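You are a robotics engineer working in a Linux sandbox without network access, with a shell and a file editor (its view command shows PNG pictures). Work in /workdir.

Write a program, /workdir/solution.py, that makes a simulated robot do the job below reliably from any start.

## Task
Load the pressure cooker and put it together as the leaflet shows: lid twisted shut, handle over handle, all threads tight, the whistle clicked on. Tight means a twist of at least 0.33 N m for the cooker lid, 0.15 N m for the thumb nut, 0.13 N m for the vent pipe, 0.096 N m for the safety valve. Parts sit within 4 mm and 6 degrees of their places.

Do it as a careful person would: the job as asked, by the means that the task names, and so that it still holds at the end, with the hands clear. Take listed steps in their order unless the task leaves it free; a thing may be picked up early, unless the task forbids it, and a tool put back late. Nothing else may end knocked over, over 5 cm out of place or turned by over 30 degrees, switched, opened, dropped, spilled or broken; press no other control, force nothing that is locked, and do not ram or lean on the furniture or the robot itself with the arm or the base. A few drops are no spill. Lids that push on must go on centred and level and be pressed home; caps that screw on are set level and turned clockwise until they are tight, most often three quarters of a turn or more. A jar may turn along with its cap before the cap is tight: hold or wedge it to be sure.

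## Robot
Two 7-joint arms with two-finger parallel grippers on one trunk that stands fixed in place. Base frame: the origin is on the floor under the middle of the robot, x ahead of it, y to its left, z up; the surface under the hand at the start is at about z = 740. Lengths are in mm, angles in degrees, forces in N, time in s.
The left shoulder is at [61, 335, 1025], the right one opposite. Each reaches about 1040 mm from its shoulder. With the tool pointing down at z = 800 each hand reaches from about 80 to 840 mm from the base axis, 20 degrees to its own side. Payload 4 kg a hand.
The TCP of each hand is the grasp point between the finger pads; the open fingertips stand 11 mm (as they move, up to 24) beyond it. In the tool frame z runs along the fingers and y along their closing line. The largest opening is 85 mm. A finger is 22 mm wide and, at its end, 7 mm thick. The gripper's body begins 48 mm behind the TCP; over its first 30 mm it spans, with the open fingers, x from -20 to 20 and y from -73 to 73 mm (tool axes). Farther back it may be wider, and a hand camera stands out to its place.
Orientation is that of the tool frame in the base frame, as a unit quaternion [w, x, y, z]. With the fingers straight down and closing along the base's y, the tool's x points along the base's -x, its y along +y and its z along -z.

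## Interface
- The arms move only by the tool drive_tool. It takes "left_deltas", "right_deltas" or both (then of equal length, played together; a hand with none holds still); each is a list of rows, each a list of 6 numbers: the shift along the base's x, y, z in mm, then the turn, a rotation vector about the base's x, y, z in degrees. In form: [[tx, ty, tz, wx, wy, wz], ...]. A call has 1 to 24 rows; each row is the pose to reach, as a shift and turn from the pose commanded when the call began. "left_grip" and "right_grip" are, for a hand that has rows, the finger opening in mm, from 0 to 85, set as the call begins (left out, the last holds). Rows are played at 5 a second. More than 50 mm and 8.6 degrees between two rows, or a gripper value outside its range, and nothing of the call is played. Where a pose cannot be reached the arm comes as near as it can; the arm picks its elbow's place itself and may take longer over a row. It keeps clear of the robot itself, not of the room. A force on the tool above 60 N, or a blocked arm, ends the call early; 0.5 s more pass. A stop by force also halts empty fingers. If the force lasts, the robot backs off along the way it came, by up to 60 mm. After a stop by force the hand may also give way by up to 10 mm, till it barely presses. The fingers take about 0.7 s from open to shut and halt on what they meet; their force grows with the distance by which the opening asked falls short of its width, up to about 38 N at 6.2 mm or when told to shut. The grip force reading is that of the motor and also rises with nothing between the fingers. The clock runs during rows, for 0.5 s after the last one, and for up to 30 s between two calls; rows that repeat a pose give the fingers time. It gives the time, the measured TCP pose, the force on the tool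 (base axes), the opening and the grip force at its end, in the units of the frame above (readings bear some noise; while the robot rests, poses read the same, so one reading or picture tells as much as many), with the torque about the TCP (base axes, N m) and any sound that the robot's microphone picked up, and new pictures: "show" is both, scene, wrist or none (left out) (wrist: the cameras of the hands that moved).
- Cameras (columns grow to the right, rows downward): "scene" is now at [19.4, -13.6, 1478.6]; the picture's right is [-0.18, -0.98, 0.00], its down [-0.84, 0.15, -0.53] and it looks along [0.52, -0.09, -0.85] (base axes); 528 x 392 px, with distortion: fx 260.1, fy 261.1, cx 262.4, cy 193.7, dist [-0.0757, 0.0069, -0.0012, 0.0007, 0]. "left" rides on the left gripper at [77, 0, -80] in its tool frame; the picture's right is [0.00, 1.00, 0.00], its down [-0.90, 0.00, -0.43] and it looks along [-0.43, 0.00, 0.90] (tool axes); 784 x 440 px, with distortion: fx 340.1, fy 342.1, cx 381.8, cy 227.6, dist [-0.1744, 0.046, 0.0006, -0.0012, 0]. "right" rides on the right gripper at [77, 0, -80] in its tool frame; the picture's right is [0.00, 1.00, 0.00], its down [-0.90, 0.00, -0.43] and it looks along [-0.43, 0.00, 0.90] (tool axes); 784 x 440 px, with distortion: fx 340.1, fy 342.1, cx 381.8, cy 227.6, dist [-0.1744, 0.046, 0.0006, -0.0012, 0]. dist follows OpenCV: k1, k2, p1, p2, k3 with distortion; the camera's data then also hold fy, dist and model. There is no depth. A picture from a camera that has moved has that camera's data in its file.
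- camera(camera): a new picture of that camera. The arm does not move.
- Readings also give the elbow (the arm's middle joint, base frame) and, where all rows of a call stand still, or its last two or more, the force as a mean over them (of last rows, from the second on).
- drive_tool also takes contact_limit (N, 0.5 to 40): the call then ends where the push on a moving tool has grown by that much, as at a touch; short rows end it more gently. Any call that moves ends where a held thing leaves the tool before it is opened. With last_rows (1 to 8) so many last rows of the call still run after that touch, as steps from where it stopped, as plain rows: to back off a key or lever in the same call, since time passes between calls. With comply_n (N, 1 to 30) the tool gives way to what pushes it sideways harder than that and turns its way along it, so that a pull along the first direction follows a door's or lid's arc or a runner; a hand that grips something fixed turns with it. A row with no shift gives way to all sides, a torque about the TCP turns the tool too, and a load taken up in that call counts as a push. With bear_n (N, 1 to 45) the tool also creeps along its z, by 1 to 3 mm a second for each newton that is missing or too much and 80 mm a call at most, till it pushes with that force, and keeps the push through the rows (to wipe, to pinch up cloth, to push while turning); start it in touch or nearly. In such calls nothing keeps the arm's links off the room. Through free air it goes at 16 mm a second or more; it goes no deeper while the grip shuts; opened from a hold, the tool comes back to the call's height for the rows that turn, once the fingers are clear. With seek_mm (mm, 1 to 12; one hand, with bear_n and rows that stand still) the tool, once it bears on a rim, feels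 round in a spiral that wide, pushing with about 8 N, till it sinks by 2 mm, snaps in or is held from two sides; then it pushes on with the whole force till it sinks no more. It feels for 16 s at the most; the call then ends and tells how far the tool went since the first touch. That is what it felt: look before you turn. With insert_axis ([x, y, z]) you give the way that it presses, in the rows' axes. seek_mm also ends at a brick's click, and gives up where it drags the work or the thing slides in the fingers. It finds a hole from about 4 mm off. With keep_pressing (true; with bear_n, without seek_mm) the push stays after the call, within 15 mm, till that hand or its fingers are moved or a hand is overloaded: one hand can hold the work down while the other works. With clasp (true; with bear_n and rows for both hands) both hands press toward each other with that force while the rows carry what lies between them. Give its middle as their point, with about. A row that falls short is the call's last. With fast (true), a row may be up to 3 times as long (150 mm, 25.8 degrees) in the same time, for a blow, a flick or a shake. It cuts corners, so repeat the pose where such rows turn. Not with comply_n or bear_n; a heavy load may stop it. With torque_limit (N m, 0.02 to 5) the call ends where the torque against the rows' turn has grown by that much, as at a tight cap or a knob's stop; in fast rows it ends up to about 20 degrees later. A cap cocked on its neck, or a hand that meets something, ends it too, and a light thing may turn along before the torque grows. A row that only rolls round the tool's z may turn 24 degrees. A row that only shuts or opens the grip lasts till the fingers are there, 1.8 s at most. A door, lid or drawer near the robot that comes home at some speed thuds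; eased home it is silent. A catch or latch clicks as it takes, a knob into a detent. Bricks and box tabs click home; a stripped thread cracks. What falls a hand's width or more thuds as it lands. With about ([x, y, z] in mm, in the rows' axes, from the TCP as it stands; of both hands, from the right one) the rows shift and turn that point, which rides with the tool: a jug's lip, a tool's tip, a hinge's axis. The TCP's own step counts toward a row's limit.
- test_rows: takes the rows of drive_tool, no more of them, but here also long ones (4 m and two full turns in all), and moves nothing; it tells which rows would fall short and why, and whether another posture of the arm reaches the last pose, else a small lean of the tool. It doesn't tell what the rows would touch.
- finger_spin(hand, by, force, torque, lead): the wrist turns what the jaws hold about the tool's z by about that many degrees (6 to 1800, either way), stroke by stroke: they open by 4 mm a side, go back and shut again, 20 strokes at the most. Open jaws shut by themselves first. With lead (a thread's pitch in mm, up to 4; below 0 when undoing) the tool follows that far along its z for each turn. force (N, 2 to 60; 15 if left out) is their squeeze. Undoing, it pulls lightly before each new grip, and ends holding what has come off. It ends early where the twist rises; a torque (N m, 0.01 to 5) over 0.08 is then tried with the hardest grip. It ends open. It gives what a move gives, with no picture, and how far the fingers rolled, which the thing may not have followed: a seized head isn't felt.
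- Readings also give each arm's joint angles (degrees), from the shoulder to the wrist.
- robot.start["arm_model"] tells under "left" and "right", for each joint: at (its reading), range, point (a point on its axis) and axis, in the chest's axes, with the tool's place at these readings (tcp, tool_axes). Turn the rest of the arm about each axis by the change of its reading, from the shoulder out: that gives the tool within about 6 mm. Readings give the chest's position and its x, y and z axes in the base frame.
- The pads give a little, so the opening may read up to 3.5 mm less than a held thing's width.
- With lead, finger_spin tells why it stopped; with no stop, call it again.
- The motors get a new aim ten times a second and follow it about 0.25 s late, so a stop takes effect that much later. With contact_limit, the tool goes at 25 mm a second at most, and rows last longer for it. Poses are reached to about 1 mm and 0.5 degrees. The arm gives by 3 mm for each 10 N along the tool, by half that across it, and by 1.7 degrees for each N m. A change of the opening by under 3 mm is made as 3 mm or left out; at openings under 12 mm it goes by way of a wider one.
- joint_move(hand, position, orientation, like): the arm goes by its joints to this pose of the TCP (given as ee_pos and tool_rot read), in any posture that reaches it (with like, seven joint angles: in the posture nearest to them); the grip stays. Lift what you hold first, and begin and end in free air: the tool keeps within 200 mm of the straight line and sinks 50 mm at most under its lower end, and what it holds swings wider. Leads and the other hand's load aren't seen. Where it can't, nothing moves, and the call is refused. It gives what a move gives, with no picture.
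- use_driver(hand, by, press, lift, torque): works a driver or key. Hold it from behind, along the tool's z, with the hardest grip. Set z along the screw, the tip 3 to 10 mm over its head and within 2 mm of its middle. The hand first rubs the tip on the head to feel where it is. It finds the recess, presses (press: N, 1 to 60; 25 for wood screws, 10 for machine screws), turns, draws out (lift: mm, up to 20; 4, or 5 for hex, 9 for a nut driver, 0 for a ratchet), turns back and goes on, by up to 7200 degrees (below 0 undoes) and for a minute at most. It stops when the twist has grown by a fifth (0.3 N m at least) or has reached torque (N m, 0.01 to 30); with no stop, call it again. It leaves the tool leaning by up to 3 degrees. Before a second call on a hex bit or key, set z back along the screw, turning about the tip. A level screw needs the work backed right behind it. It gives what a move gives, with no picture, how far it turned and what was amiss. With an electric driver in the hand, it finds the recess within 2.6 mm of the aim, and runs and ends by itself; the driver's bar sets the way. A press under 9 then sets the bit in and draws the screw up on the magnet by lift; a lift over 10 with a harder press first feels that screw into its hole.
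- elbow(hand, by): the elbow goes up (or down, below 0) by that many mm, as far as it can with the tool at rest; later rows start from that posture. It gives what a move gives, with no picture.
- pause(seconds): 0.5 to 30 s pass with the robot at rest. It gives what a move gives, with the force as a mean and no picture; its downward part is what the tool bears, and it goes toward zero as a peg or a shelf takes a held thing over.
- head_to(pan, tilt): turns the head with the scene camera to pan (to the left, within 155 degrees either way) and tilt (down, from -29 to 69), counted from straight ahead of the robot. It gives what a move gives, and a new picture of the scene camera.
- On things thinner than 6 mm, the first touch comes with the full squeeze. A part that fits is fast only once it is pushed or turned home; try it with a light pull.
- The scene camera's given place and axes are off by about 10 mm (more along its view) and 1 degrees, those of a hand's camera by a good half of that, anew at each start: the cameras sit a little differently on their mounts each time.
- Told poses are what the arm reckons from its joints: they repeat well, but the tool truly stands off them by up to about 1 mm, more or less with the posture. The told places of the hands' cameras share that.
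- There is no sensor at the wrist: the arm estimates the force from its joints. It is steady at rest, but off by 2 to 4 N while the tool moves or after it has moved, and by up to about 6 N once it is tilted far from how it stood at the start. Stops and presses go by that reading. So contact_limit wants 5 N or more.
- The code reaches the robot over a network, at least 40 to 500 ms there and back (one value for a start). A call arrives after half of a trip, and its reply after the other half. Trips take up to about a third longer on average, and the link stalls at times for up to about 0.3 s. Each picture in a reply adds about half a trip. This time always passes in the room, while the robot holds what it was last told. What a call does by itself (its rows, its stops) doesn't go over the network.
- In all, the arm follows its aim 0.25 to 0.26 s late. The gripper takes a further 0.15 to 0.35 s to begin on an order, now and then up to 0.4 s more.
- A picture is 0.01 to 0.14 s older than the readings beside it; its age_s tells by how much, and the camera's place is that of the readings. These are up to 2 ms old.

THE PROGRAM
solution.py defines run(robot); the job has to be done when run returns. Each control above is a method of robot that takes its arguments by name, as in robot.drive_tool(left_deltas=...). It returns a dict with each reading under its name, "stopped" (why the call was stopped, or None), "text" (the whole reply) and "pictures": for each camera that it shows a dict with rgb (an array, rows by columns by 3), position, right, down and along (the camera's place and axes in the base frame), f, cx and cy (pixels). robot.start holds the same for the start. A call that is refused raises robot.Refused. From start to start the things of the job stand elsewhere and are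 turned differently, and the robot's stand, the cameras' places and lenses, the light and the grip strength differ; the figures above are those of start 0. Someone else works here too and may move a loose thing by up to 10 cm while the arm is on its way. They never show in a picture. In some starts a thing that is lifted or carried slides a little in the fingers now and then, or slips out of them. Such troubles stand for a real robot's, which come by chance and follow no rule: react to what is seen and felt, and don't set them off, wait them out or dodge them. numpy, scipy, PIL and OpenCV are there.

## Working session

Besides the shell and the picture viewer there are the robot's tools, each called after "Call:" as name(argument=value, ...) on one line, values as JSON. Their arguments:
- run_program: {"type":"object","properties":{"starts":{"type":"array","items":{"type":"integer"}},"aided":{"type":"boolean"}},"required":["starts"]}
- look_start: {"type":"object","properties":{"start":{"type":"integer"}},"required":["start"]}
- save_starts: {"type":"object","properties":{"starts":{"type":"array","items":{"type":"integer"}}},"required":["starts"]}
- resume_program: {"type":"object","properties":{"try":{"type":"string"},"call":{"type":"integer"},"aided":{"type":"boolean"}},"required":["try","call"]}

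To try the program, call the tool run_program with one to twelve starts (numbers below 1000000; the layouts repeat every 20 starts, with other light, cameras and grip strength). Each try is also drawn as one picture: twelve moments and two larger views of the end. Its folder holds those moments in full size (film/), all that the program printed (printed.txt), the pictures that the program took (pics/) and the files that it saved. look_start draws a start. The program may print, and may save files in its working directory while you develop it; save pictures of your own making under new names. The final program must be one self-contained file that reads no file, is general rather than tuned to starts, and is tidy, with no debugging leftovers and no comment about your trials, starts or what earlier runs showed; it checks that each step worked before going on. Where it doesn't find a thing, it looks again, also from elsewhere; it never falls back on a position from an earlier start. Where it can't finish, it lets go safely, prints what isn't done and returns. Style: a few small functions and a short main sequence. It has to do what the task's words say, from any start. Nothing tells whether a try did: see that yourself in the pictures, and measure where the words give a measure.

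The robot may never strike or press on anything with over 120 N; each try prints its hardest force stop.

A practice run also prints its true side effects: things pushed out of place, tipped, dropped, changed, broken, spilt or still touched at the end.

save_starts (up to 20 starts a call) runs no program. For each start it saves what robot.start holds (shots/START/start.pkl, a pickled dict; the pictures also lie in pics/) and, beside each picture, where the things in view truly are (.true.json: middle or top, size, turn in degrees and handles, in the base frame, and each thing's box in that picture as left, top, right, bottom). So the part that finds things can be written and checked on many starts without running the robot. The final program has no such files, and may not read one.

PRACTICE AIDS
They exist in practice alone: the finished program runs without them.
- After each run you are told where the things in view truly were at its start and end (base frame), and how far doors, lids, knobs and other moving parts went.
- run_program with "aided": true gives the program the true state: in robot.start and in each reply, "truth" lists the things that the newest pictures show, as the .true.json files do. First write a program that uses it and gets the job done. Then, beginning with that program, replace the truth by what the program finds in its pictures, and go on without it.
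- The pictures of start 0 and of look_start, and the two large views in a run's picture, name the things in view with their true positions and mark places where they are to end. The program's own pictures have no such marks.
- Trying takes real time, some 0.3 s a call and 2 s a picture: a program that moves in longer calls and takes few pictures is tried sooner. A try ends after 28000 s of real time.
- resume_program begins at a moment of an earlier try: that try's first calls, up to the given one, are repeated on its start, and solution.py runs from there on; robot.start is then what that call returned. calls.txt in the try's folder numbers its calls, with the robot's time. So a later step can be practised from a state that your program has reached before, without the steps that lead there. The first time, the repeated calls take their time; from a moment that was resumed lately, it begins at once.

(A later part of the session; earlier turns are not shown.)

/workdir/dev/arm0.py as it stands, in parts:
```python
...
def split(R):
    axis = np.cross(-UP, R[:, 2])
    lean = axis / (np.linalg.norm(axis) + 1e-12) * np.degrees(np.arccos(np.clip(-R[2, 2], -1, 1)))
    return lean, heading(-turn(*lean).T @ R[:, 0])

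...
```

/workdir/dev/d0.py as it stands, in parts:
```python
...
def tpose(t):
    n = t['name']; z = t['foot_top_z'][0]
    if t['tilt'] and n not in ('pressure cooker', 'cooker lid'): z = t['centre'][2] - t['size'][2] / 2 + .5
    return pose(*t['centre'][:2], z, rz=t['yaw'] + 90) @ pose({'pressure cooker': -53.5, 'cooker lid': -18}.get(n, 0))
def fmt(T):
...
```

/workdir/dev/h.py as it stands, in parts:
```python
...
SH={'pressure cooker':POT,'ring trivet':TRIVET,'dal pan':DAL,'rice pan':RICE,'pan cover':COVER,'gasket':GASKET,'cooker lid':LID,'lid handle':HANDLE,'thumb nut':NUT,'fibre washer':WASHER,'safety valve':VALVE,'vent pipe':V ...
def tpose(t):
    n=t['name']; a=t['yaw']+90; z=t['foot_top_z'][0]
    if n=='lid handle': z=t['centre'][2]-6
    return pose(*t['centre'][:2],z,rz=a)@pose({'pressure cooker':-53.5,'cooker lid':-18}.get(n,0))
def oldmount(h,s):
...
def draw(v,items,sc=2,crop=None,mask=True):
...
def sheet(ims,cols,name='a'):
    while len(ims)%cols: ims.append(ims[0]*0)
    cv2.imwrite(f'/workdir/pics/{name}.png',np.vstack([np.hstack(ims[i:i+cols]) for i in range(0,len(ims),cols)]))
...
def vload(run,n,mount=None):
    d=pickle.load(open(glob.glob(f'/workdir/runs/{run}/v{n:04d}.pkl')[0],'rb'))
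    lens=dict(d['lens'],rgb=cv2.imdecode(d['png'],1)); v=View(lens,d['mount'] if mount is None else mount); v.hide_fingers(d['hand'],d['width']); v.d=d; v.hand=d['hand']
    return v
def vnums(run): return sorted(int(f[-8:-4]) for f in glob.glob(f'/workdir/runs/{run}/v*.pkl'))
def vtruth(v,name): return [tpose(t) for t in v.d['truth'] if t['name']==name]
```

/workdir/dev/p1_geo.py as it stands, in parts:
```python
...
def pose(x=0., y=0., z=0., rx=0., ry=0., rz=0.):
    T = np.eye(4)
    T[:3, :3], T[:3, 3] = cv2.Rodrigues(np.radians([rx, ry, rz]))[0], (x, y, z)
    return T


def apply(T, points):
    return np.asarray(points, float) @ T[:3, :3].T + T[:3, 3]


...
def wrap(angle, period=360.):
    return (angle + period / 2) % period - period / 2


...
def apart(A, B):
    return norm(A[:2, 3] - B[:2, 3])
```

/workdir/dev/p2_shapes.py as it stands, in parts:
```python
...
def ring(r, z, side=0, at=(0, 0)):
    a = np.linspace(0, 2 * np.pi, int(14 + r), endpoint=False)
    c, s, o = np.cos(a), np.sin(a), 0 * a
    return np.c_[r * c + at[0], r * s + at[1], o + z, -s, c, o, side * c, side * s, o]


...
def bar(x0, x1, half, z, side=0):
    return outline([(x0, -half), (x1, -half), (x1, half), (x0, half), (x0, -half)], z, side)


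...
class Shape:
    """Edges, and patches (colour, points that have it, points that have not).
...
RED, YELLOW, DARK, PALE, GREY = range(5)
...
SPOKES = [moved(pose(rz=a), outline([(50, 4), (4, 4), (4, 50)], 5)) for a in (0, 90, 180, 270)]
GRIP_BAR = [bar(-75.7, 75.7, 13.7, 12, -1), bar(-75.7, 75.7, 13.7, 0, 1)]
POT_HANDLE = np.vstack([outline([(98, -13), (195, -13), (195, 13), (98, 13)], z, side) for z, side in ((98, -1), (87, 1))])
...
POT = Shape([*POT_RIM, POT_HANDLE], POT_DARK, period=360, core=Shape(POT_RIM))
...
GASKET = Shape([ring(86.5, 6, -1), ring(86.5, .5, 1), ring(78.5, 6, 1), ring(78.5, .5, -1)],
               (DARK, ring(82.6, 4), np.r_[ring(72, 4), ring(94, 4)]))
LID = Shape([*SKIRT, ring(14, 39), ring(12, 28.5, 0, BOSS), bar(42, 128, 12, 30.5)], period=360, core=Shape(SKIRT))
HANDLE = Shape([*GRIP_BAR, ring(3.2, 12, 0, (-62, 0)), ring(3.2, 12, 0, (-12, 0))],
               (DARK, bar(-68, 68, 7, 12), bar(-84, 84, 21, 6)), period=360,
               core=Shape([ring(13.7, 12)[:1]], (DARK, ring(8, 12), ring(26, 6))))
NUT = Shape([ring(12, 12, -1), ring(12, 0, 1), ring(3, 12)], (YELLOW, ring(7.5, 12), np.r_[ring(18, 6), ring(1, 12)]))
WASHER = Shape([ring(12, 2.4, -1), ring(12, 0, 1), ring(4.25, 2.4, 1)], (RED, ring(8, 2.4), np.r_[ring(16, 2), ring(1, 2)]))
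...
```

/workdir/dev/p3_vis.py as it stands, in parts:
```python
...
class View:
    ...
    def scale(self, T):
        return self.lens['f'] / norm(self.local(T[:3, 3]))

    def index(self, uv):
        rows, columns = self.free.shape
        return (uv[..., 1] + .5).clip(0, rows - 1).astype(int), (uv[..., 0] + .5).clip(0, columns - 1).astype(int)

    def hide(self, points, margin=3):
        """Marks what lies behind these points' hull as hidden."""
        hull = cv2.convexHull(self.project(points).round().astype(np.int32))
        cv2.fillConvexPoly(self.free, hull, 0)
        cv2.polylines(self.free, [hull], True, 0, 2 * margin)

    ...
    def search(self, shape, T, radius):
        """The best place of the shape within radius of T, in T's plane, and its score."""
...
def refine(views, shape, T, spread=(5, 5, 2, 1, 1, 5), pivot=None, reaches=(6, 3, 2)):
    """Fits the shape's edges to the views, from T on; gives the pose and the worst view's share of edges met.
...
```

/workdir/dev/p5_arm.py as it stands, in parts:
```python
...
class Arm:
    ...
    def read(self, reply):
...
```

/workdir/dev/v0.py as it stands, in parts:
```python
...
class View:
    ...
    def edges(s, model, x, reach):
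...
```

```bash
cd /workdir; cat dev/m2.py
```

```text
def pan(robot, L, R, name, z, tilt, top=42, deep=12, guide=25):
    R.move([430, -330, 1000], down(-90))
    c, yaw = truth(robot, name, 'right')
    T = down(-90 + wrap(yaw + 45 + 90, 90) if top < 20 else -90)
    g = at_height(c - 53.5 * T[:, 1], 744 + top - deep + 24)
    R.move(at_height(g, 850), T, grip=20)
    R.move(g, step=20); R.grip(0); st(R, 'gripped')
    off = T.T @ (at_height(c, 744) - g)
    assert R.move(at_height(g, 960), step=25)
    P, a = pot(robot)
    T = down(-90)
    R.move(at_height(P, 905) - T @ off, T, step=30)
    P, a = pot(robot, 'right')
    R.move(at_height(P, 876) - T @ off - (top - deep) * UP, T, step=20)
    far = at_height(P, z) + 51 * T[:, 1]
    lean = lambda t: turn(*(t * np.cross(UP, T[:, 1]))) @ T
    p = far - lean(tilt) @ (off + [0, 51, 0])
    R.move(p + 10 * UP, lean(tilt), step=10, swing=3, contact_limit=8); st(R, 'tilted')
    R.shift(-14 * UP, step=2, contact_limit=5); st(R, 'touch'); print('   dz', R.p[2] - p[2])
    truth(robot, name + ',pressure cooker', 'right', name[:3] + '_down')
    R.shift(3 * T[:, 1], grip=13, hold=2); st(R, 'opened')
    truth(robot, name, 'right', name[:3] + '_rel')
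    if guide:
        for k in (.33, .67, 1):
            H = lean(tilt + k * (guide - tilt))
            edge = far + lean(tilt * (1 - k)) @ [0, -51 - 55.5, -top]
            R.move(edge - H @ [0, -6.5, 16], H, step=4, swing=2, contact_limit=8); st(R, 'guide')
            truth(robot, name, 'right', name[:3] + '_g%d' % (k * 3.1))
    R.shift(-30 * R.R[:, 2], step=15)
    R.move(at_height(P, 960), T)
    truth(robot, name + ',pressure cooker,ring trivet', 'right', name[:3] + '_in')

def cover(robot, L, R):
    R.home()
    c, _ = truth(robot, 'pan cover')
    T = down(90)
    L.move(at_height(c, 880), T, grip=40)
    c, _ = truth(robot, 'pan cover', 'left')
    g = at_height(c, 744 + 13 + 23)
    L.move(g, step=25); L.grip(0); st(L, 'gripped')
    L.move(at_height(g, 950), step=25)
    P, a = pot(robot)
    L.move(at_height(P, 950))
    P, a = pot(robot, 'left')
    L.move(at_height(P, 880))
    L.shift(-20 * UP, step=2, contact_limit=5); st(L, 'touch')
    L.grip(32); L.shift(80 * UP)
    truth(robot, 'pan cover', 'left', 'cover_in')
    L.home()

def gasket(robot, L, R):
    c, yaw = truth(robot, 'gasket')
    T = down(-90 + wrap(yaw + 45 + 90, 90))
    g = at_height(c - 82.6 * T[:, 1], 776)
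    R.move(at_height(g, 850), T, grip=24)
    R.move(g, step=20); R.grip(0); st(R, 'gripped')
    off = T.T @ (at_height(c, 752) - g)
    R.move(at_height(g, 930), step=25)
    P, a = pot(robot)
    T = down(-90)
    R.move(at_height(P, 880) - T @ off, T, step=30)
    R.shift(-20 * UP, step=3, contact_limit=5); st(R, 'touch')
    R.grip(18); R.shift(80 * UP)
    truth(robot, 'gasket,pressure cooker', 'right', 'gasket_in')
    R.home()

def lidpose(robot, cam='scene', save=None):
    c, yaw = truth(robot, 'cooker lid', cam, save)
    return c - 18 * toward(yaw + 90), yaw + 90

def lid(robot, L, R):
    c, b = lidpose(robot)
    P, a = pot(robot)
    spin = wrap(a + 47 - b)
    yaw = 90 + wrap(b, 180) - 180 * (spin > 0) * 0
    yaw = b + 90
    print('yaws', yaw, yaw + spin)
    yaw = 40
    g = at_height(c, 796)
    L.move(at_height(g, 880), down(yaw), grip=44)
    L.move(g, step=25); L.grip(0); st(L, 'gripped')
    L.move(at_height(g, 960), step=25, hold=3); st(L, 'lifted')
    lidpose(robot, 'left', 'lid_held')
    L.move(at_height(P, 960), down(yaw + spin), step=30)
    P, a = pot(robot, 'left')
    lidpose(robot, 'left', 'lid_over')
    L.move(at_height(P, 930))
    L.shift(-40 * UP, step=3, contact_limit=6); st(L, 'touch')
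    lidpose(robot, 'left', 'lid_on')

def run(robot):
    robot = Spy(robot)
    L, R = Arm(robot, 'left'), Arm(robot, 'right')
    L.home(); R.home()
    pan(robot, L, R, 'ring trivet', 744, 21, 16, 10, 0)
    pan(robot, L, R, 'dal pan', 756, 13)
    pan(robot, L, R, 'rice pan', 794, 2, guide=0)
    cover(robot, L, R)
    gasket(robot, L, R)
    lid(robot, L, R)
```

```bash
cd /workdir; cat dev/u5.py; ls runs; ls runs/020_start21 | head -80; cat runs/020_start21/dev.txt
```

```text
from h import *
ims=[]
for s in (21,30,34):
    v1,v2=vload(f'020_start{s}',29),vload(f'020_start{s}',31)
    P=vtruth(v1,'lid handle')[0]
    Q,sc=v1.search(HANDLE,level(P,facing=0),25); print(sc, v1.match(HANDLE,P,np.zeros((1,3)),2), v1.met(HANDLE,P))
    ims+=[draw(v1,[(HANDLE,Q)],1),draw(v2,[(HANDLE,P)],1)]
sheet(ims,2)
002_start0
003_start0
004_start0
005_start0
006_start0
007_start0
007_start12
007_start18
007_start19
007_start6
007_start7
008_start0
009_start0
010_start0
011_start0
012_start0
013_start0
014_start0
015_start0
016_start0
017_start0
018_start0
019_start0
020_start21
020_start22
020_start27
020_start30
020_start31
020_start34
calls.txt
dev.txt
film
film.png
log.txt
pics
printed.txt
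scene.pkl
solution.py
v0005.pkl
v0007.pkl
v0009.pkl
v0011.pkl
v0013.pkl
v0015.pkl
v0017.pkl
v0019.pkl
v0021.pkl
v0023.pkl
v0025.pkl
v0027.pkl
v0029.pkl
v0031.pkl
v0033.pkl
v0035.pkl
v0037.pkl
v0039.pkl
v0041.pkl
v0043.pkl
v0047.pkl
v0049.pkl
v0051.pkl
v0053.pkl
v0055.pkl
v0057.pkl
v0059.pkl
v0061.pkl
v0063.pkl
v0065.pkl
v0067.pkl
v0069.pkl
v0071.pkl
v0073.pkl
v0075.pkl
v0077.pkl
v0079.pkl
v0081.pkl
v0083.pkl
v0085.pkl
[-14.4   5.1  -2.5  94.8   0.   80.   71.7] [-57.2   9.7 -53.1  93.8   7.8  80.4  63. ]
scene [512.9 -21.4 740.0] y0.0 t0.0 err [-25.6  -3.3   0. ] 1.0 0.7524214156171288
left cal 5 [ -1.2  -0.6 -11.3] [-0.51, -0.16, -0.49] [538.0 -18.3 739.7] y-0.8 t0.0 err [-0.5 -0.3 -0.3] 0.2 met 0.89
survey 17
survey 19
pan cover 21 23 [488.6 233.8 744.2] y-0.2 t0.3 err [-0.4 -0.2  0.2] score 1.00 met 0.93
cooker lid 25 27 [647.6 358.7 743.6] y-92.7 t0.3 err [-0.4  0.7 -0.4] 0.3 score 0.88 met 0.83
lid handle 29 31 [629.3 195.9 752.0] y-2.8 t1.5 err [-10.7   7.9   0. ] 0.2 score 0.44 met 0.07
thumb nut 33 35 [516.7 380.7 745.5] y-12.8 t0.1 err [-0.3  0.7  1.5] score 0.96 met 0.77
fibre washer 37 39 [463.9 386.5 752.7] y4.9 t0.0 err [-0.1  0.5  0.7] score 0.96 met 0.80
safety valve 41 43 [476.1 331.6 742.9] y-2.7 t0.1 err [-0.9  0.6 -1.1] 0.3 score 0.93 met 0.97
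[-5.   4.9  7.8 95.1 -0.8 80.1 73. ]
right cal 47 [-0.9 -1.7  3.6] [-0.09, -0.09, 0.13] [538.3 -18.4 740.7] y-0.9 t0.0 err [-0.2 -0.4  0.7] 0.1 met 0.95
survey 59
survey 61
ring trivet 63 65 [487.6 -204.6 739.1] y0.2 t4.0 err [-0.4 -2.6 -4.9] 1.2 score 1.00 met 0.80
dal pan 67 69 [646.0 -233.0 743.6] y0.1 t1.5 err [-2.  -2.  -0.4] score 0.97 met 0.83
rice pan 71 73 [491.4 -361.0 744.1] y3.6 t0.7 err [-0.6 -1.   0.1] score 0.83 met 0.84
gasket 75 77 [648.3 -231.1 754.2] y-2.5 t0.3 err [ 0.3 -0.1  2.2] score 1.00 met 0.80
vent pipe 79 81 [697.4 -390.1 745.2] y-0.5 t0.1 err [ 1.4 -0.1  1.2] 0.5 score 0.80 met 0.71
whistle weight 83 85 [622.1 -389.0 745.2] y-3.4 t0.3 err [1.1 0.  1.2] score 0.92 met 0.81
[-32.4   6.3 -23.3  94.1   2.5  80.1  69. ]
clock 127.0
```

View /workdir/start0/pics/000_scene.png

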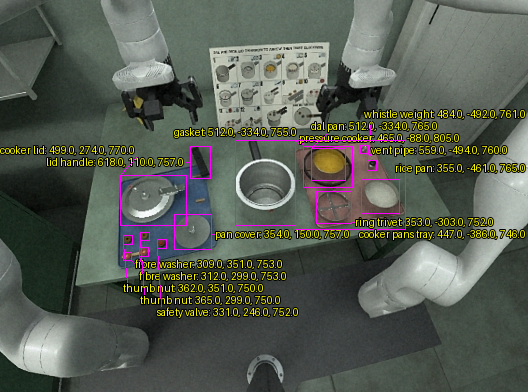

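```bash
cd /workdir/dev; cat > u6.py <<'E'
from h import *
ims=[]
for n in (17,19,59,61,29,31):
    v=vload('020_start21',n); ims.append(draw(v,[],1))
sheet(ims,2)
E
python3 u6.py; cat m3.py | head -80; cat m6.py
```

```text
def lidpose(robot, cam='scene', save=None):
    c, yaw = truth(robot, 'cooker lid', cam, save)
    return at_height(c - 18 * toward(yaw + 90), 856.7), yaw + 90
def settle(a, p, R):
    a.move(p, R)
    for i in range(3):
        e = p - a.p
        if np.linalg.norm(e[:2]) < .2: break
        a.shift(e)
    st(a, 'settled %d' % i)
def handle(robot, L):
    L.shift(60 * UP)
    c, yaw = truth(robot, 'lid handle')
    T = down(yaw + 270, 8)
    print(T[:, 0])
    g = c - 37 * T[:, 0] - (23 - 3.5) * T[:, 2]
    L.move(at_height(g, 1000) - [40, 0, 0], T, grip=45)
    L.move(g - 60 * T[:, 2]); shot(L, 'handle_above')
    L.move(g, contact_limit=6); L.grip(0); st(L, 'gripped'); shot(L, 'handle_grip')
    L.move(at_height(g, 980)); shot(L, 'handle_held')
    P, b = lidpose(robot)
    T = down(b + 180)
    L.move(P + 79 * toward(b) + 110 * UP, T); shot(L, 'handle_over')
    truth(robot, 'lid handle', 'left')
    seat = P + 79 * toward(b) + (30.5 + 6 + 19.5) * UP
    settle(L, seat + 26 * UP, T); shot(L, 'handle_near')
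    truth(robot, 'lid handle', 'left')
    L.move(seat - 3 * UP, step=2, contact_limit=6); st(L, 'touch'); print('  above seat', L.p[2] - seat[2]); shot(L, 'handle_touch')
    if L.p[2] - seat[2] > 4:
        L.move(hold=4, bear_n=12, seek_mm=4); st(L, 'seek'); print('  above seat', L.p[2] - seat[2]); shot(L, 'handle_seek')
    L.grip(42); L.shift(60 * UP)
    truth(robot, 'lid handle,cooker lid', 'left', 'handle_on')
def run(robot):
    robot = Spy(robot)
    L, R = Arm(robot, 'left'), Arm(robot, 'right')
    rows = [[0, 0, 0, 0, 0, -10 * i] for i in range(1, 25)]
    robot.test_rows(left_deltas=rows)
    robot.test_rows(left_deltas=[[0, 0, 0, 0, 0, 10 * i] for i in range(1, 25)])
    st(L); print(L.wrist(L.p, split(L.R)[1]))
    handle(robot, L)
def lidpose(robot, cam='scene', save=None):
    c, yaw = truth(robot, 'cooker lid', cam, save)
    return at_height(c - 18 * toward(yaw + 90), 856.7), yaw + 90
def settle(a, p, R):
    a.move(p, R)
    for i in range(3):
        e = p - a.p
        if np.linalg.norm(e[:2]) < .25: break
        a.shift(e)
def spin(a, **kw):
    a.read(a.robot.finger_spin(hand=a.name, **kw)); a.aim = a.p, a.R; st(a, 'spun')
def small(robot, a, name, z0, tip, seat, top, torque=None, hexa=False, k=0, gw=0):
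    a.move([400, 300 * a.side, 980], down(90 * a.side))
    ts = [t for t in robot.camera(camera=a.name)['truth'] if t['name'] == name and t['centre'][2] < 800]
    c, yaw = np.array(ts[0]['centre']), ts[0]['yaw']
    T = down(90 * a.side + (wrap(yaw + 90 - 90 * a.side, 60) if hexa else 0))
    if 'washer' in name: T = down(yaw + 180)
    h = tip + 23.3
    g = at_height(c, z0 + h)
    a.move(g + 40 * UP, T, grip=38); a.move(g, step=15); a.grip(gw); st(a, name)
    a.move(at_height(g, 980), step=30)
    T = down(90 * a.side)
    a.move(at_height(seat, 980), T)
    settle(a, at_height(seat, top + 3 + h), T); shot(a, name[:5] + '%d_over' % k)
    a.move(seat + (h - 3) * UP, step=1.5, contact_limit=6); print('  above seat', a.p[2] - h - seat[2]); shot(a, name[:5] + '%d_touch' % k)
    if 'whistle' in name:
        for i in range(9):
            a.shift(-2 * UP, hold=2); st(a); truth(robot, name, a.name)
            if a.force[2] > 45: break
    if torque:
        def tv():
            t = {t['name']: t for t in robot.camera(camera=a.name)['truth'] if t['centre'][2] > 800}
            return [t[n]['yaw'] for n in (name, 'cooker lid', 'pressure cooker')], t[name]['foot_top_z'][0]
        def sp(**kw):
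            t0 = a.reply['clock']; r = a.read(robot.finger_spin(hand=a.name, **kw)); a.aim = a.p, a.R
            print(kw['force'], kw['torque'], 'rolled', r['fingers rolled'], r['strokes'], (r['stopped'] or '')[-22:], 'yaw %.0f' % split(a.R)[1], *tv(), 't%.0f' % (r['clock'] - t0))
            return r['stopped']
        for i in range(5):
            if sp(by=1800, force=10, torque=.06, lead=1.25): break
        a.move(R=turn(0, 0, 120 * (a.joints[6] * a.side > 30)) @ a.aim[1])
        for T in (.1, .15, .2, .3, .45):
            for i in range(4):
                if sp(by=12, force=60, torque=T, lead=1.25): break
    a.grip(38); a.shift(50 * UP)
    for t in robot.camera(camera=a.name)['truth']:
        if t['name'] == name and t['centre'][2] > 800: print('   TRUE', t['name'], t['centre'], t['yaw'], t['tilt'], t['foot_top_z'])
    shot(a, name[:5] + '%d_on' % k)
def run(robot):
    robot = Spy(robot)
    L, R = Arm(robot, 'left'), Arm(robot, 'right')
    P, b = np.array([409.6, -90.7, 856.7]), -13.3
    at = lambda x, y, z: P + turn(0, 0, b) @ [x, y, z]
    print(at(54, 0, 42.5), at(104, 0, 42.5), at(-35, 35, 28.5))
    small(robot, L, 'fibre washer', 752, -.5, at(0, 0, 39), P[2] + 51.5)
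    L.home()
    small(robot, R, 'vent pipe', 744, 3, at(0, 0, 41.5), P[2] + 51.5, .19, True)
    R.home()
    small(robot, L, 'thumb nut', 744, 3, at(104, 0, 42.5), P[2] + 52.5, .22, k=1)
```

View /workdir/pics/a.png

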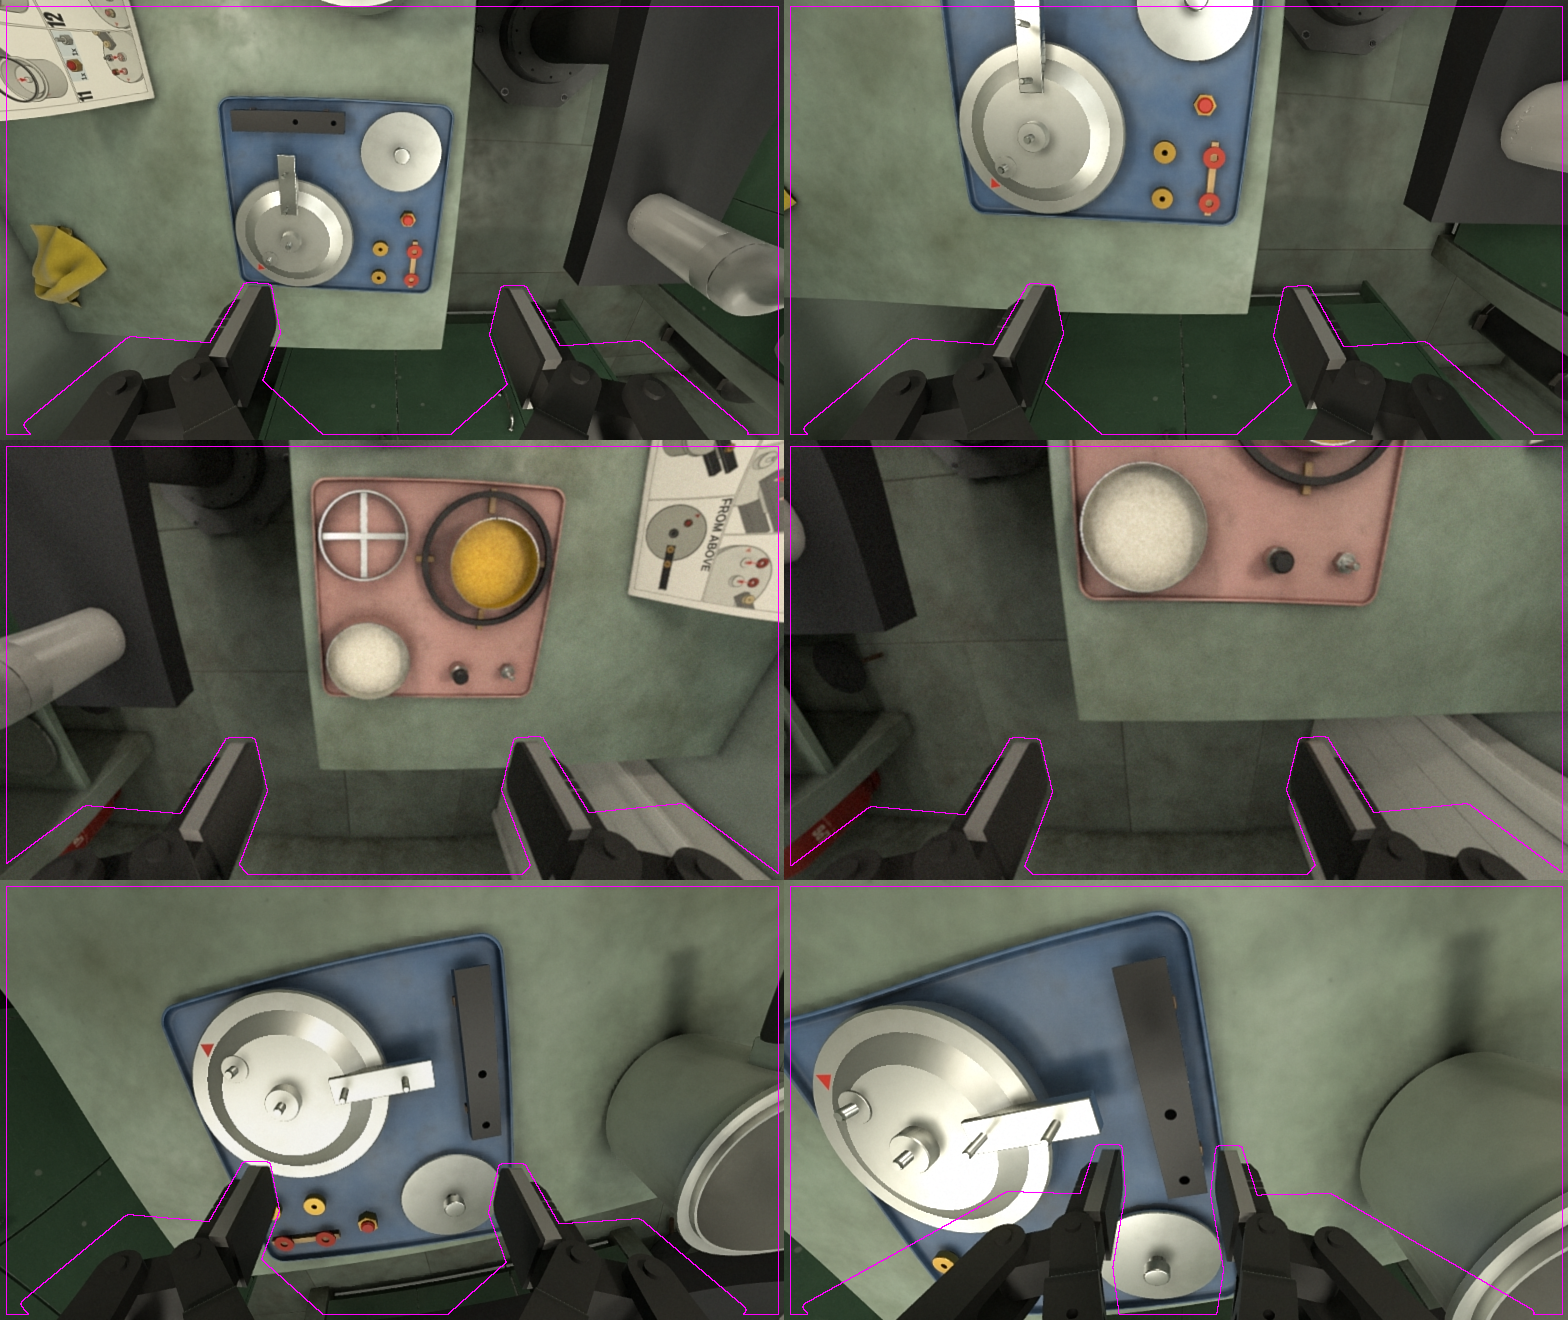

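```bash
cd /workdir/dev; cat lay2.py; python3 lay2.py | head -30; cat dims.py
```

```text
import json,glob,numpy as np
for s in range(20):
    T={}
    for f in sorted(glob.glob(f'/workdir/shots/{s}/pics/*.true.json')):
        for t in json.load(open(f))['things']: T.setdefault(t['name'],t)
    c=lambda n: np.array(T[n]['centre'][:2]) if n in T else np.full(2,np.nan)
    u=lambda a: np.array([np.cos(np.radians(a)),np.sin(np.radians(a))])
    a=T['pressure cooker']['yaw']+90; P=c('pressure cooker')-53.5*u(a)
    L,R=np.array([61,335]),np.array([61,-335]); d=lambda p,q:np.linalg.norm(p-q)
    h=T['lid handle']; ty=T['gasket']['yaw']
    print(s,'pot',P.round().astype(int),round(a),'R %d Lstud %d'%(d(P,R),d(P+104*u(a),L)),'mid',((c('ring trivet')+c('pan cover'))/2).round(),'gap %.0f'%d(c('ring trivet'),c('pan cover')),
      'hgrip %.0f yaw %d'%(d(c('lid handle')-37*u(h['yaw']+90),L),h['yaw']+90),'lid',T['cooker lid']['yaw']+90,'tray',ty,'triv',(T['ring trivet']['yaw']-ty+45)%90-45,'gask',(T['gasket']['yaw']-ty+45)%90-45,'dal %.0f'%d(c('dal pan'),R),'vent %.0f'%d(c('vent pipe'),R))
print(set(T))
for n,t in T.items():
    if 'leaf' in n or 'card' in n or 'sheet' in n: print(t)
0 pot [412 -90] 2 R 427 Lstud 619 mid [354. -76.] gap 453 hgrip 631 yaw 194 lid -86.0 tray -91.0 triv 0.0 gask 0.0 dal 451 vent 523
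1 pot [539 -18] -1 R 573 Lstud 681 mid [488.  16.] gap 436 hgrip 561 yaw -3 lid 267.0 tray -91.0 triv 0.0 gask 0.0 dal 596 vent 638
2 pot [432   4] 15 R 502 Lstud 561 mid [358.  18.] gap 465 hgrip 593 yaw 178 lid -85.0 tray -94.0 triv 0.0 gask 0.0 dal 453 vent 491
3 pot [556 -54] 0 R 569 Lstud 714 mid [496. -82.] gap 457 hgrip 591 yaw 1 lid -89.0 tray -92.0 triv 0.0 gask 0.0 dal 598 vent 666
4 pot [447  92] -12 R 575 Lstud 554 mid [390.  56.] gap 467 hgrip 456 yaw 0 lid 270.0 tray -91.0 triv 0.0 gask 0.0 dal 502 vent 534
5 pot [430   4] 0 R 501 Lstud 577 mid [344.  -2.] gap 447 hgrip 433 yaw -3 lid 267.0 tray -91.0 triv 0.0 gask 0.0 dal 443 vent 491
6 pot [453  81] -7 R 571 Lstud 562 mid [399. 112.] gap 483 hgrip 448 yaw -6 lid 264.0 tray -91.0 triv 0.0 gask 0.0 dal 530 vent 548
7 pot [510 -74] -4 R 518 Lstud 691 mid [437. -91.] gap 442 hgrip 736 yaw 173 lid 265.0 tray -87.0 triv 0.0 gask 0.0 dal 535 vent 612
8 pot [531  20] -15 R 589 Lstud 665 mid [436.   8.] gap 461 hgrip 508 yaw 0 lid 270.0 tray -91.0 triv 0.0 gask 0.0 dal 541 vent 588
9 pot [536 107] -8 R 649 Lstud 626 mid [500. 113.] gap 432 hgrip 562 yaw 2 lid -88.0 tray -89.0 triv 0.0 gask 0.0 dal 631 vent 651
10 pot [579 139] 4 R 702 Lstud 649 mid [502. 118.] gap 452 hgrip 554 yaw -4 lid 266.0 tray -95.0 triv 0.0 gask 0.0 dal 626 vent 634
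11 pot [ 535 -117] -3 R 521 Lstud 736 mid [450. -96.] gap 523 hgrip 617 yaw -2 lid -88.0 tray -87.0 triv 0.0 gask 0.0 dal 550 vent 638
12 pot [612   5] 18 R 647 Lstud 714 mid [545.  30.] gap 471 hgrip 640 yaw 7 lid 268.0 tray -89.0 triv 0.0 gask 0.0 dal 647 vent 695
13 pot [470  20] -10 R 542 Lstud 610 mid [438.  48.] gap 501 hgrip 501 yaw 2 lid -88.0 tray -86.0 triv 0.0 gask 0.0 dal 549 vent 600
14 pot [614 100] -11 R 704 Lstud 703 mid [542. 101.] gap 442 hgrip 600 yaw -1 lid 269.0 tray -91.0 triv 0.0 gask 0.0 dal 664 vent 687
15 pot [540  25] 10 R 599 Lstud 651 mid [437.  12.] gap 467 hgrip 509 yaw -2 lid 268.0 tray -85.0 triv 0.0 gask 0.0 dal 547 vent 606
16 pot [504  17] -14 R 565 Lstud 643 mid [460.  16.] gap 459 hgrip 686 yaw 195 lid -84.0 tray -90.0 triv 0.0 gask 0.0 dal 559 vent 605
17 pot [457   2] -7 R 519 Lstud 607 mid [392.   3.] gap 438 hgrip 478 yaw 2 lid -88.0 tray -91.0 triv 0.0 gask 0.0 dal 493 vent 538
18 pot [472 -20] 13 R 517 Lstud 610 mid [451.   6.] gap 467 hgrip 579 yaw 7 lid -82.0 tray -91.0 triv 0.0 gask 0.0 dal 536 vent 584
19 pot [433 -29] 14 R 481 Lstud 581 mid [341. -12.] gap 503 hgrip 539 yaw 192 lid 270.0 tray -82.0 triv 0.0 gask 0.0 dal 457 vent 531
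{'ring trivet', 'fibre washer', 'cooker pans tray', 'dal pan', 'rice pan', 'pan cover', 'lid handle', 'vent pipe', 'whistle weight', 'pressure cooker', 'safety valve', 'thumb nut', 'cooker lid', 'gasket'}
from h import *
from scipy.optimize import least_squares
def nring(r,z,side=0,at=(0,0),n=40):
    m=ring(n-14,z,side); m[:,:2]=m[:,:2]*r/(n-14)+at; return m
def nline(a,b,z,side=0,n=12):
    return outline([a,b],z,side,gap=norm(np.subtract(a,b))/(n+.5))
def dimfit(sets,mod,q0,spread=(3,3,.01,.01,.01,2),reaches=(4,3,2,2),prior=.02,rim=0):
    """sets: (views, T). joint fit of the dims q and the poses"""
    q0=np.array(q0,float); n=len(q0); z=np.r_[q0,np.zeros(6*len(sets))]; sp=np.tile(spread,len(sets))
    for reach in reaches:
        tr=[]
        for k,(V,T) in enumerate(sets):
            e=mod(z[:n]); Tk=T@pose(*z[n+6*k:n+6*k+6])
            for v in V:
                rows=moved(Tk,e); uv=v.project(rows[:,:3])
                keep=(v.free[v.index(uv)]>0)&(((v.pose[:3,3]-rows[:,:3])*rows[:,6:]).sum(1)>=0)
                tr.append((k,v,keep,v.trace(Shape([e],rim=rim),Tk,reach)))
        def res(z):
            e=mod(z[:n]); Ts=[T@pose(*z[n+6*k:n+6*k+6]) for k,(V,T) in enumerate(sets)]
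            return np.concatenate([t[3]*v.misses(Ts[k],e[keep,:3],*t[1:]) for k,v,keep,t in tr]+[(z[:n]-q0)*prior,z[n:]/sp*.5])
        o=least_squares(res,z,loss='cauchy',f_scale=.5,max_nfev=8,x_scale='jac'); z=o.x
    return z[:n].round(2).tolist(),'med %.2f'%np.median(abs(o.fun[:-len(z)]))
def sets(name,h,names,starts=(6,19,7,12)):
    out=[]
    for s in starts:
        m=pickle.load(open(f'm_{h}{s}.pkl','rb')); L=[]
        for n in names:
            try: L.append(load(f'007_start{s}/{h}_{n}',m))
            except FileNotFoundError: pass
        P=[[tpose(t) for t in T if t['name']==name] for v,T in L]
        ok=[i for i,p in enumerate(P) if p]
        if not ok: continue
        P0=P[ok[-1]][0]
        out.append(([L[i][0] for i in ok if min(apart(p,P0) for p in P[i])<1.5],P0))
    return out
if __name__=='__main__':
    C=[f'cal{i}' for i in range(1,7)]
    for st in ((0,18),(6,19),(7,12)):
        S=sets('dal pan','right',C+['dal'],st); print('dal',dimfit(S,lambda q:nring(*q),[54.5,42],rim=1.5))
        S=sets('rice pan','right',C+['rice'],st); print('rice',dimfit(S,lambda q:nring(*q),[54.5,42],rim=1.5))
        S=sets('ring trivet','right',C+['trivet'],st); print('triv',dimfit(S,lambda q:nring(*q),[54.3,16],rim=2))
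        S=sets('gasket','right',C+['dal'],st); print('gask',dimfit(S,lambda q:np.r_[nring(q[0],q[2],-1),nring(q[0],q[3],1),nring(q[1],q[2],1),nring(q[1],q[3],-1)],[86.6,78.6,6,0]))
```

```bash
cd /workdir/dev; python3 - <<'E'
import re
s=open('p2_shapes.py').read()
s=s.replace("GRIP_BAR = [bar(-75.7, 75.7, 13.7, 12, -1), bar(-75.7, 75.7, 13.7, 0, 1)]","GRIP_BAR = [bar(-63.7, 87.7, 13.7, 12, -1), bar(-63.7, 87.7, 13.7, 0, 1)]\nHOLE = DARK, ring(1, 12), ring(7, 12)")
i=s.index('HANDLE = Shape([*GRIP_BAR'); j=s.index('NUT = Shape')
s=s[:i]+'''HANDLE = Shape([*GRIP_BAR, ring(3.2, 12), ring(3.2, 12, 0, (-50, 0))], HOLE, (DARK, ring(1, 12, 0, (-50, 0)), ring(7, 12, 0, (-50, 0))),
               period=360, core=Shape([ring(3.2, 12)], HOLE))
'''+s[j:]
open('p2_shapes.py','w').write(s)
for f in ('h.py','d0.py'):
    s=open(f).read()
    s=s.replace("'cooker lid':-18}","'cooker lid':-18,'lid handle':-12}").replace("'cooker lid': -18}","'cooker lid': -18, 'lid handle': -12}")
    open(f,'w').write(s)
E
cat > u6.py <<'E'
from h import *
def hulls(sh):
    p=sh.edges[:,:3]; p=np.r_[p,p*[1,1,0]]
    if sh is GASKET:
        a=np.degrees(np.arctan2(p[:,1],p[:,0])); return [p[abs(wrap(a-c))<13] for c in range(0,360,20)]
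    if sh in (LID,POT): r=norm(p[:,:2],axis=1); return [p[r<92],p[r>92]]
    return [p]
for s in (21,22,27,30,31,34):
    run=f'020_start{s}'; N=vnums(run)
    for side,ns,names in ((1,N[6:8],('cooker lid','pan cover','lid handle','safety valve','fibre washer','fibre washer','thumb nut','thumb nut')),(-1,N[26:28],('dal pan','gasket','rice pan','ring trivet','whistle weight','vent pipe'))):
        v=vload(run,ns[0]); P=vtruth(vload(run,N[3]),'pressure cooker')[0]
        for h in hulls(POT): v.hide(apply(P,h))
        out=[]
        for n in names:
            t0=time.time(); sh=SH[n]; z=752 if n in('gasket','lid handle','fibre washer') else 744
            T,sc=v.search(sh,pose(P[0,3],P[1,3]+300*side,z),260)
            Q,met=refine([v],sh,T,(5,5,.5,.3,.3,5))
            tr=vtruth(v,n); e=min([apart(T,t) for t in tr]+[999]); 
            for h in hulls(sh): v.hide(apply(T,h),2)
            T2,sc2=v.search(sh,pose(P[0,3],P[1,3]+300*side,z),260)
            out.append('%s e%.0f %.2f m%.2f (%.2f) %.1fs'%(n.split()[-1 if 'lid' in n or 'nut' in n or 'cover' in n else 0][:5],e,sc,met,sc2,(time.time()-t0)/2))
        print(s,' | '.join(out))
E
python3 u6.py
```

```text
21 lid e2 0.85 m0.83 (0.54) 1.3s | cover e2 0.99 m0.96 (0.41) 0.2s | handl e1 0.92 m1.00 (0.42) 1.4s | safet e1 0.73 m1.00 (0.52) 0.2s | fibre e1 0.79 m1.00 (0.77) 0.3s | fibre e0 0.77 m0.94 (0.30) 0.3s | nut e2 0.82 m0.88 (0.80) 0.3s | nut e3 0.80 m0.88 (0.19) 0.3s
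21 dal e3 0.97 m0.68 (0.42) 0.3s | gaske e2 0.96 m0.94 (0.33) 0.3s | rice e0 0.89 m0.91 (0.45) 0.4s | ring e2 1.00 m0.70 (0.63) 0.3s | whist e1 0.95 m1.00 (0.43) 0.3s | vent e0 0.53 m0.89 (0.35) 0.2s
22 lid e1 0.81 m0.81 (0.56) 1.0s | cover e1 1.00 m0.89 (0.44) 0.2s | handl e0 0.91 m0.99 (0.38) 1.1s | safet e1 0.70 m0.66 (0.31) 0.2s | fibre e2 0.78 m1.00 (0.77) 0.2s | fibre e3 0.77 m0.88 (0.30) 0.2s | nut e2 0.79 m0.79 (0.73) 0.2s | nut e2 0.73 m0.81 (0.20) 0.2s
22 dal e2 0.97 m0.72 (0.34) 0.2s | gaske e2 0.99 m0.96 (0.34) 0.2s | rice e2 0.93 m0.93 (0.59) 0.3s | ring e2 1.00 m0.71 (0.60) 0.3s | whist e1 0.91 m1.00 (0.42) 0.2s | vent e4 0.57 m0.64 (0.31) 0.2s
27 lid e1 0.81 m0.85 (0.56) 1.0s | cover e2 1.00 m0.85 (0.49) 0.2s | handl e324 0.52 m0.34 (0.41) 1.1s | safet e71 0.23 m0.86 (0.23) 0.2s | fibre e1 0.82 m1.00 (0.45) 0.3s | fibre e5 0.45 m0.63 (0.16) 0.3s | nut e64 0.20 m0.33 (0.17) 0.2s | nut e72 0.17 m0.52 (0.17) 0.2s
27 dal e4 0.97 m0.93 (0.46) 0.2s | gaske e4 0.99 m0.98 (0.35) 0.2s | rice e4 0.95 m0.96 (0.54) 0.3s | ring e1 1.00 m0.99 (0.62) 0.3s | whist e1 0.96 m1.00 (0.47) 0.2s | vent e3 0.58 m0.82 (0.33) 0.2s
30 lid e3 0.82 m0.84 (0.55) 1.0s | cover e1 1.00 m1.00 (0.41) 0.2s | handl e1 0.79 m0.93 (0.42) 1.1s | safet e0 0.75 m0.93 (0.29) 0.2s | fibre e2 0.81 m1.00 (0.79) 0.2s | fibre e4 0.79 m1.00 (0.30) 0.2s | nut e1 0.82 m0.72 (0.80) 0.2s | nut e2 0.80 m0.84 (0.22) 0.2s
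30 dal e2 0.98 m0.97 (0.34) 0.2s | gaske e3 0.98 m0.96 (0.42) 0.2s | rice e3 0.92 m0.94 (0.56) 0.3s | ring e2 1.00 m0.97 (0.60) 0.3s | whist e1 0.93 m1.00 (0.44) 0.2s | vent e2 0.56 m0.77 (0.32) 0.2s
31 lid e1 0.79 m0.88 (0.56) 1.0s | cover e1 0.93 m0.94 (0.44) 0.2s | handl e1 0.85 m0.99 (0.44) 1.1s | safet e1 0.68 m0.97 (0.28) 0.2s | fibre e1 0.80 m1.00 (0.78) 0.2s | fibre e2 0.78 m1.00 (0.30) 0.2s | nut e1 0.78 m0.86 (0.78) 0.2s | nut e2 0.78 m0.79 (0.20) 0.2s
31 dal e1 0.97 m0.91 (0.45) 0.2s | gaske e2 0.98 m0.99 (0.44) 0.2s | rice e1 0.90 m0.97 (0.47) 0.3s | ring e2 1.00 m0.96 (0.63) 0.2s | whist e1 0.95 m1.00 (0.42) 0.2s | vent e1 0.53 m0.75 (0.32) 0.2s
34 lid e3 0.80 m0.84 (0.55) 1.0s | cover e1 1.00 m0.95 (0.37) 0.2s | handl e2 0.80 m0.88 (0.41) 1.2s | safet e2 0.74 m0.93 (0.36) 0.2s | fibre e1 0.82 m1.00 (0.80) 0.3s | fibre e2 0.80 m0.94 (0.30) 0.2s | nut e3 0.83 m0.88 (0.78) 0.2s | nut e3 0.78 m0.88 (0.19) 0.3s
34 dal e1 0.98 m0.93 (0.30) 0.2s | gaske e2 0.98 m0.96 (0.39) 0.2s | rice e2 0.95 m0.94 (0.38) 0.3s | ring e1 1.00 m0.93 (0.60) 0.3s | whist e2 0.95 m0.97 (0.48) 0.2s | vent e0 0.56 m0.91 (0.32) 0.2s
```

```bash
cd /workdir/dev; cat > u7.py <<'E'
from h import *
ims=[]
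run='020_start27'; N=vnums(run); print(N); print(open(f'/workdir/runs/{run}/dev.txt').read()[:1200])
for n in N[6:8]:
    v=vload(run,n); ims.append(draw(v,[(SH[t['name']],tpose(t)) for t in v.d['truth'] if t['name'] in SH],1))
sheet(ims,2)
E
python3 u7.py
```

```text
[6, 8, 10, 12, 14, 16, 18, 20, 22, 24, 26, 28, 30, 32, 34, 36, 38, 40, 42, 44, 48, 50, 52, 54, 56, 58, 60, 62, 64, 66, 68, 70, 72, 74, 76, 78, 80, 82, 84, 86]
[-1.8  4.7 11.6 95.3 -1.4 80.  73.4] [-28.3   5.9 -18.4  94.3   1.8  80.1  70. ]
scene [509.2 -65.7 740.0] y-3.3 t0.0 err [-0.4  9.5  0. ] 0.7 0.8642196161462584
left cal 6 [-1.1 -2.  13.3] [-0.22, -0.18, -0.32] [509.8 -75.6 740.0] y-4.1 t0.0 err [ 0.2 -0.3  0. ] -0.1 met 0.92
survey 18
survey 20
pan cover 22 24 [439.2 129.1 744.5] y0.2 t0.3 err [ 0.2 -0.9  0.5] score 1.00 met 0.92
cooker lid 26 28 [603.4 246.6 743.8] y-95.5 t0.3 err [-0.1 -0.4 -0.2] -0.5 score 0.97 met 0.86
lid handle 30 32 [705.2 57.7 752.3] y173.6 t7.8 err [ 0.2 -1.3  2.3] 0.6 tt7 score 0.58 met 0.81
thumb nut 34 36 [474.1 274.7 745.7] y-13.3 t0.0 err [ 1.1 -0.3  1.7] score 0.97 met 0.81
fibre washer 38 40 [421.2 282.5 751.9] y-1.3 t0.0 err [ 0.2 -0.5 -0.1] score 0.96 met 0.83
safety valve 42 44 [469.2 227.8 743.2] y-26.0 t0.1 err [ 0.2 -0.2 -0.8] 2.0 score 0.92 met 0.93
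[ 1.7  4.9 15.4 95.2 -1.6 80.2 74. ]
right cal 48 [-3.6 -1.5  0.9] [-0.07, -0.3, -0.13] [509.4 -76.2 740.5] y-4.0 t0.0 err [-0.3 -0.9  0.5] -0.0 met 0.95
survey 60
survey 62
ring trivet 64 66 [433.7 -314.7 741.0] y2.8 t1.0 err [-1.3 -1.7 -3. ] -0.2 score 1.00 met 0.84
dal pan 68 70 [593.9 -334.9 743.7] y0.0 t1.2 err [-2.1 -2.9 -0.3] score 0.97 m
```

View /workdir/pics/a.png

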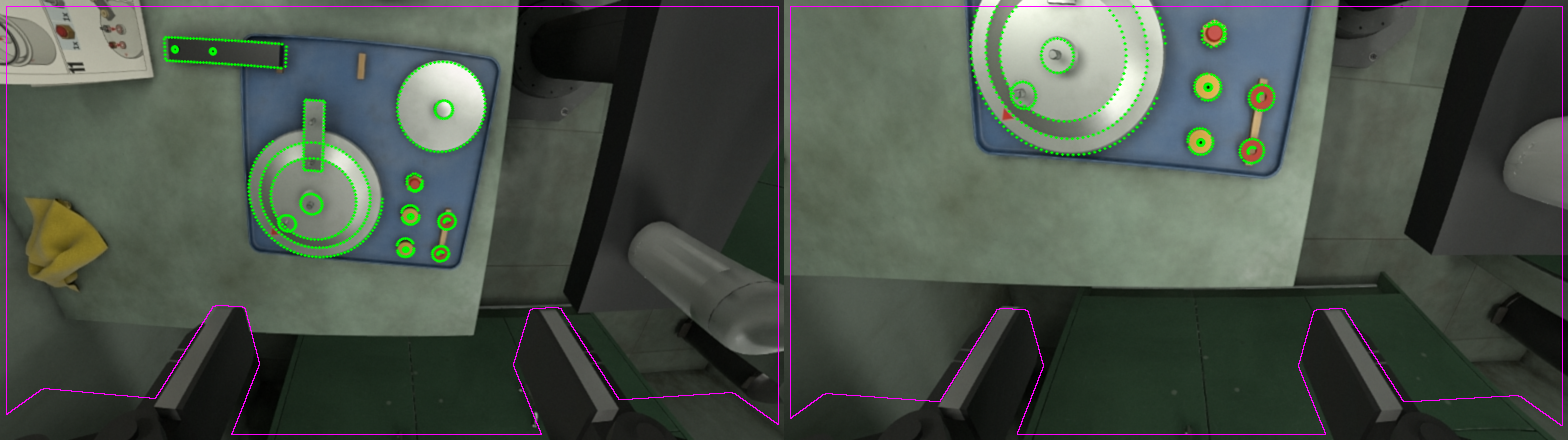

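```bash
cd /workdir/dev; cat > u7.py <<'E'
from h import *
ims=[]
run='020_start22'; N=vnums(run)
for name,ns in (('ring trivet',N[28:30]),('dal pan',N[30:32]),('rice pan',N[32:34])):
  for n in ns:
    v=vload(run,n); T=vtruth(v,name)[0]; sc=2.6*1.4/v.scale(T)
    ims.append(draw(v,[],sc,(apply(T,[0,0,20]),(500,500))))
sheet(ims[::2]+ims[1::2],3)
E
python3 u7.py
```

```text
(no output)
```

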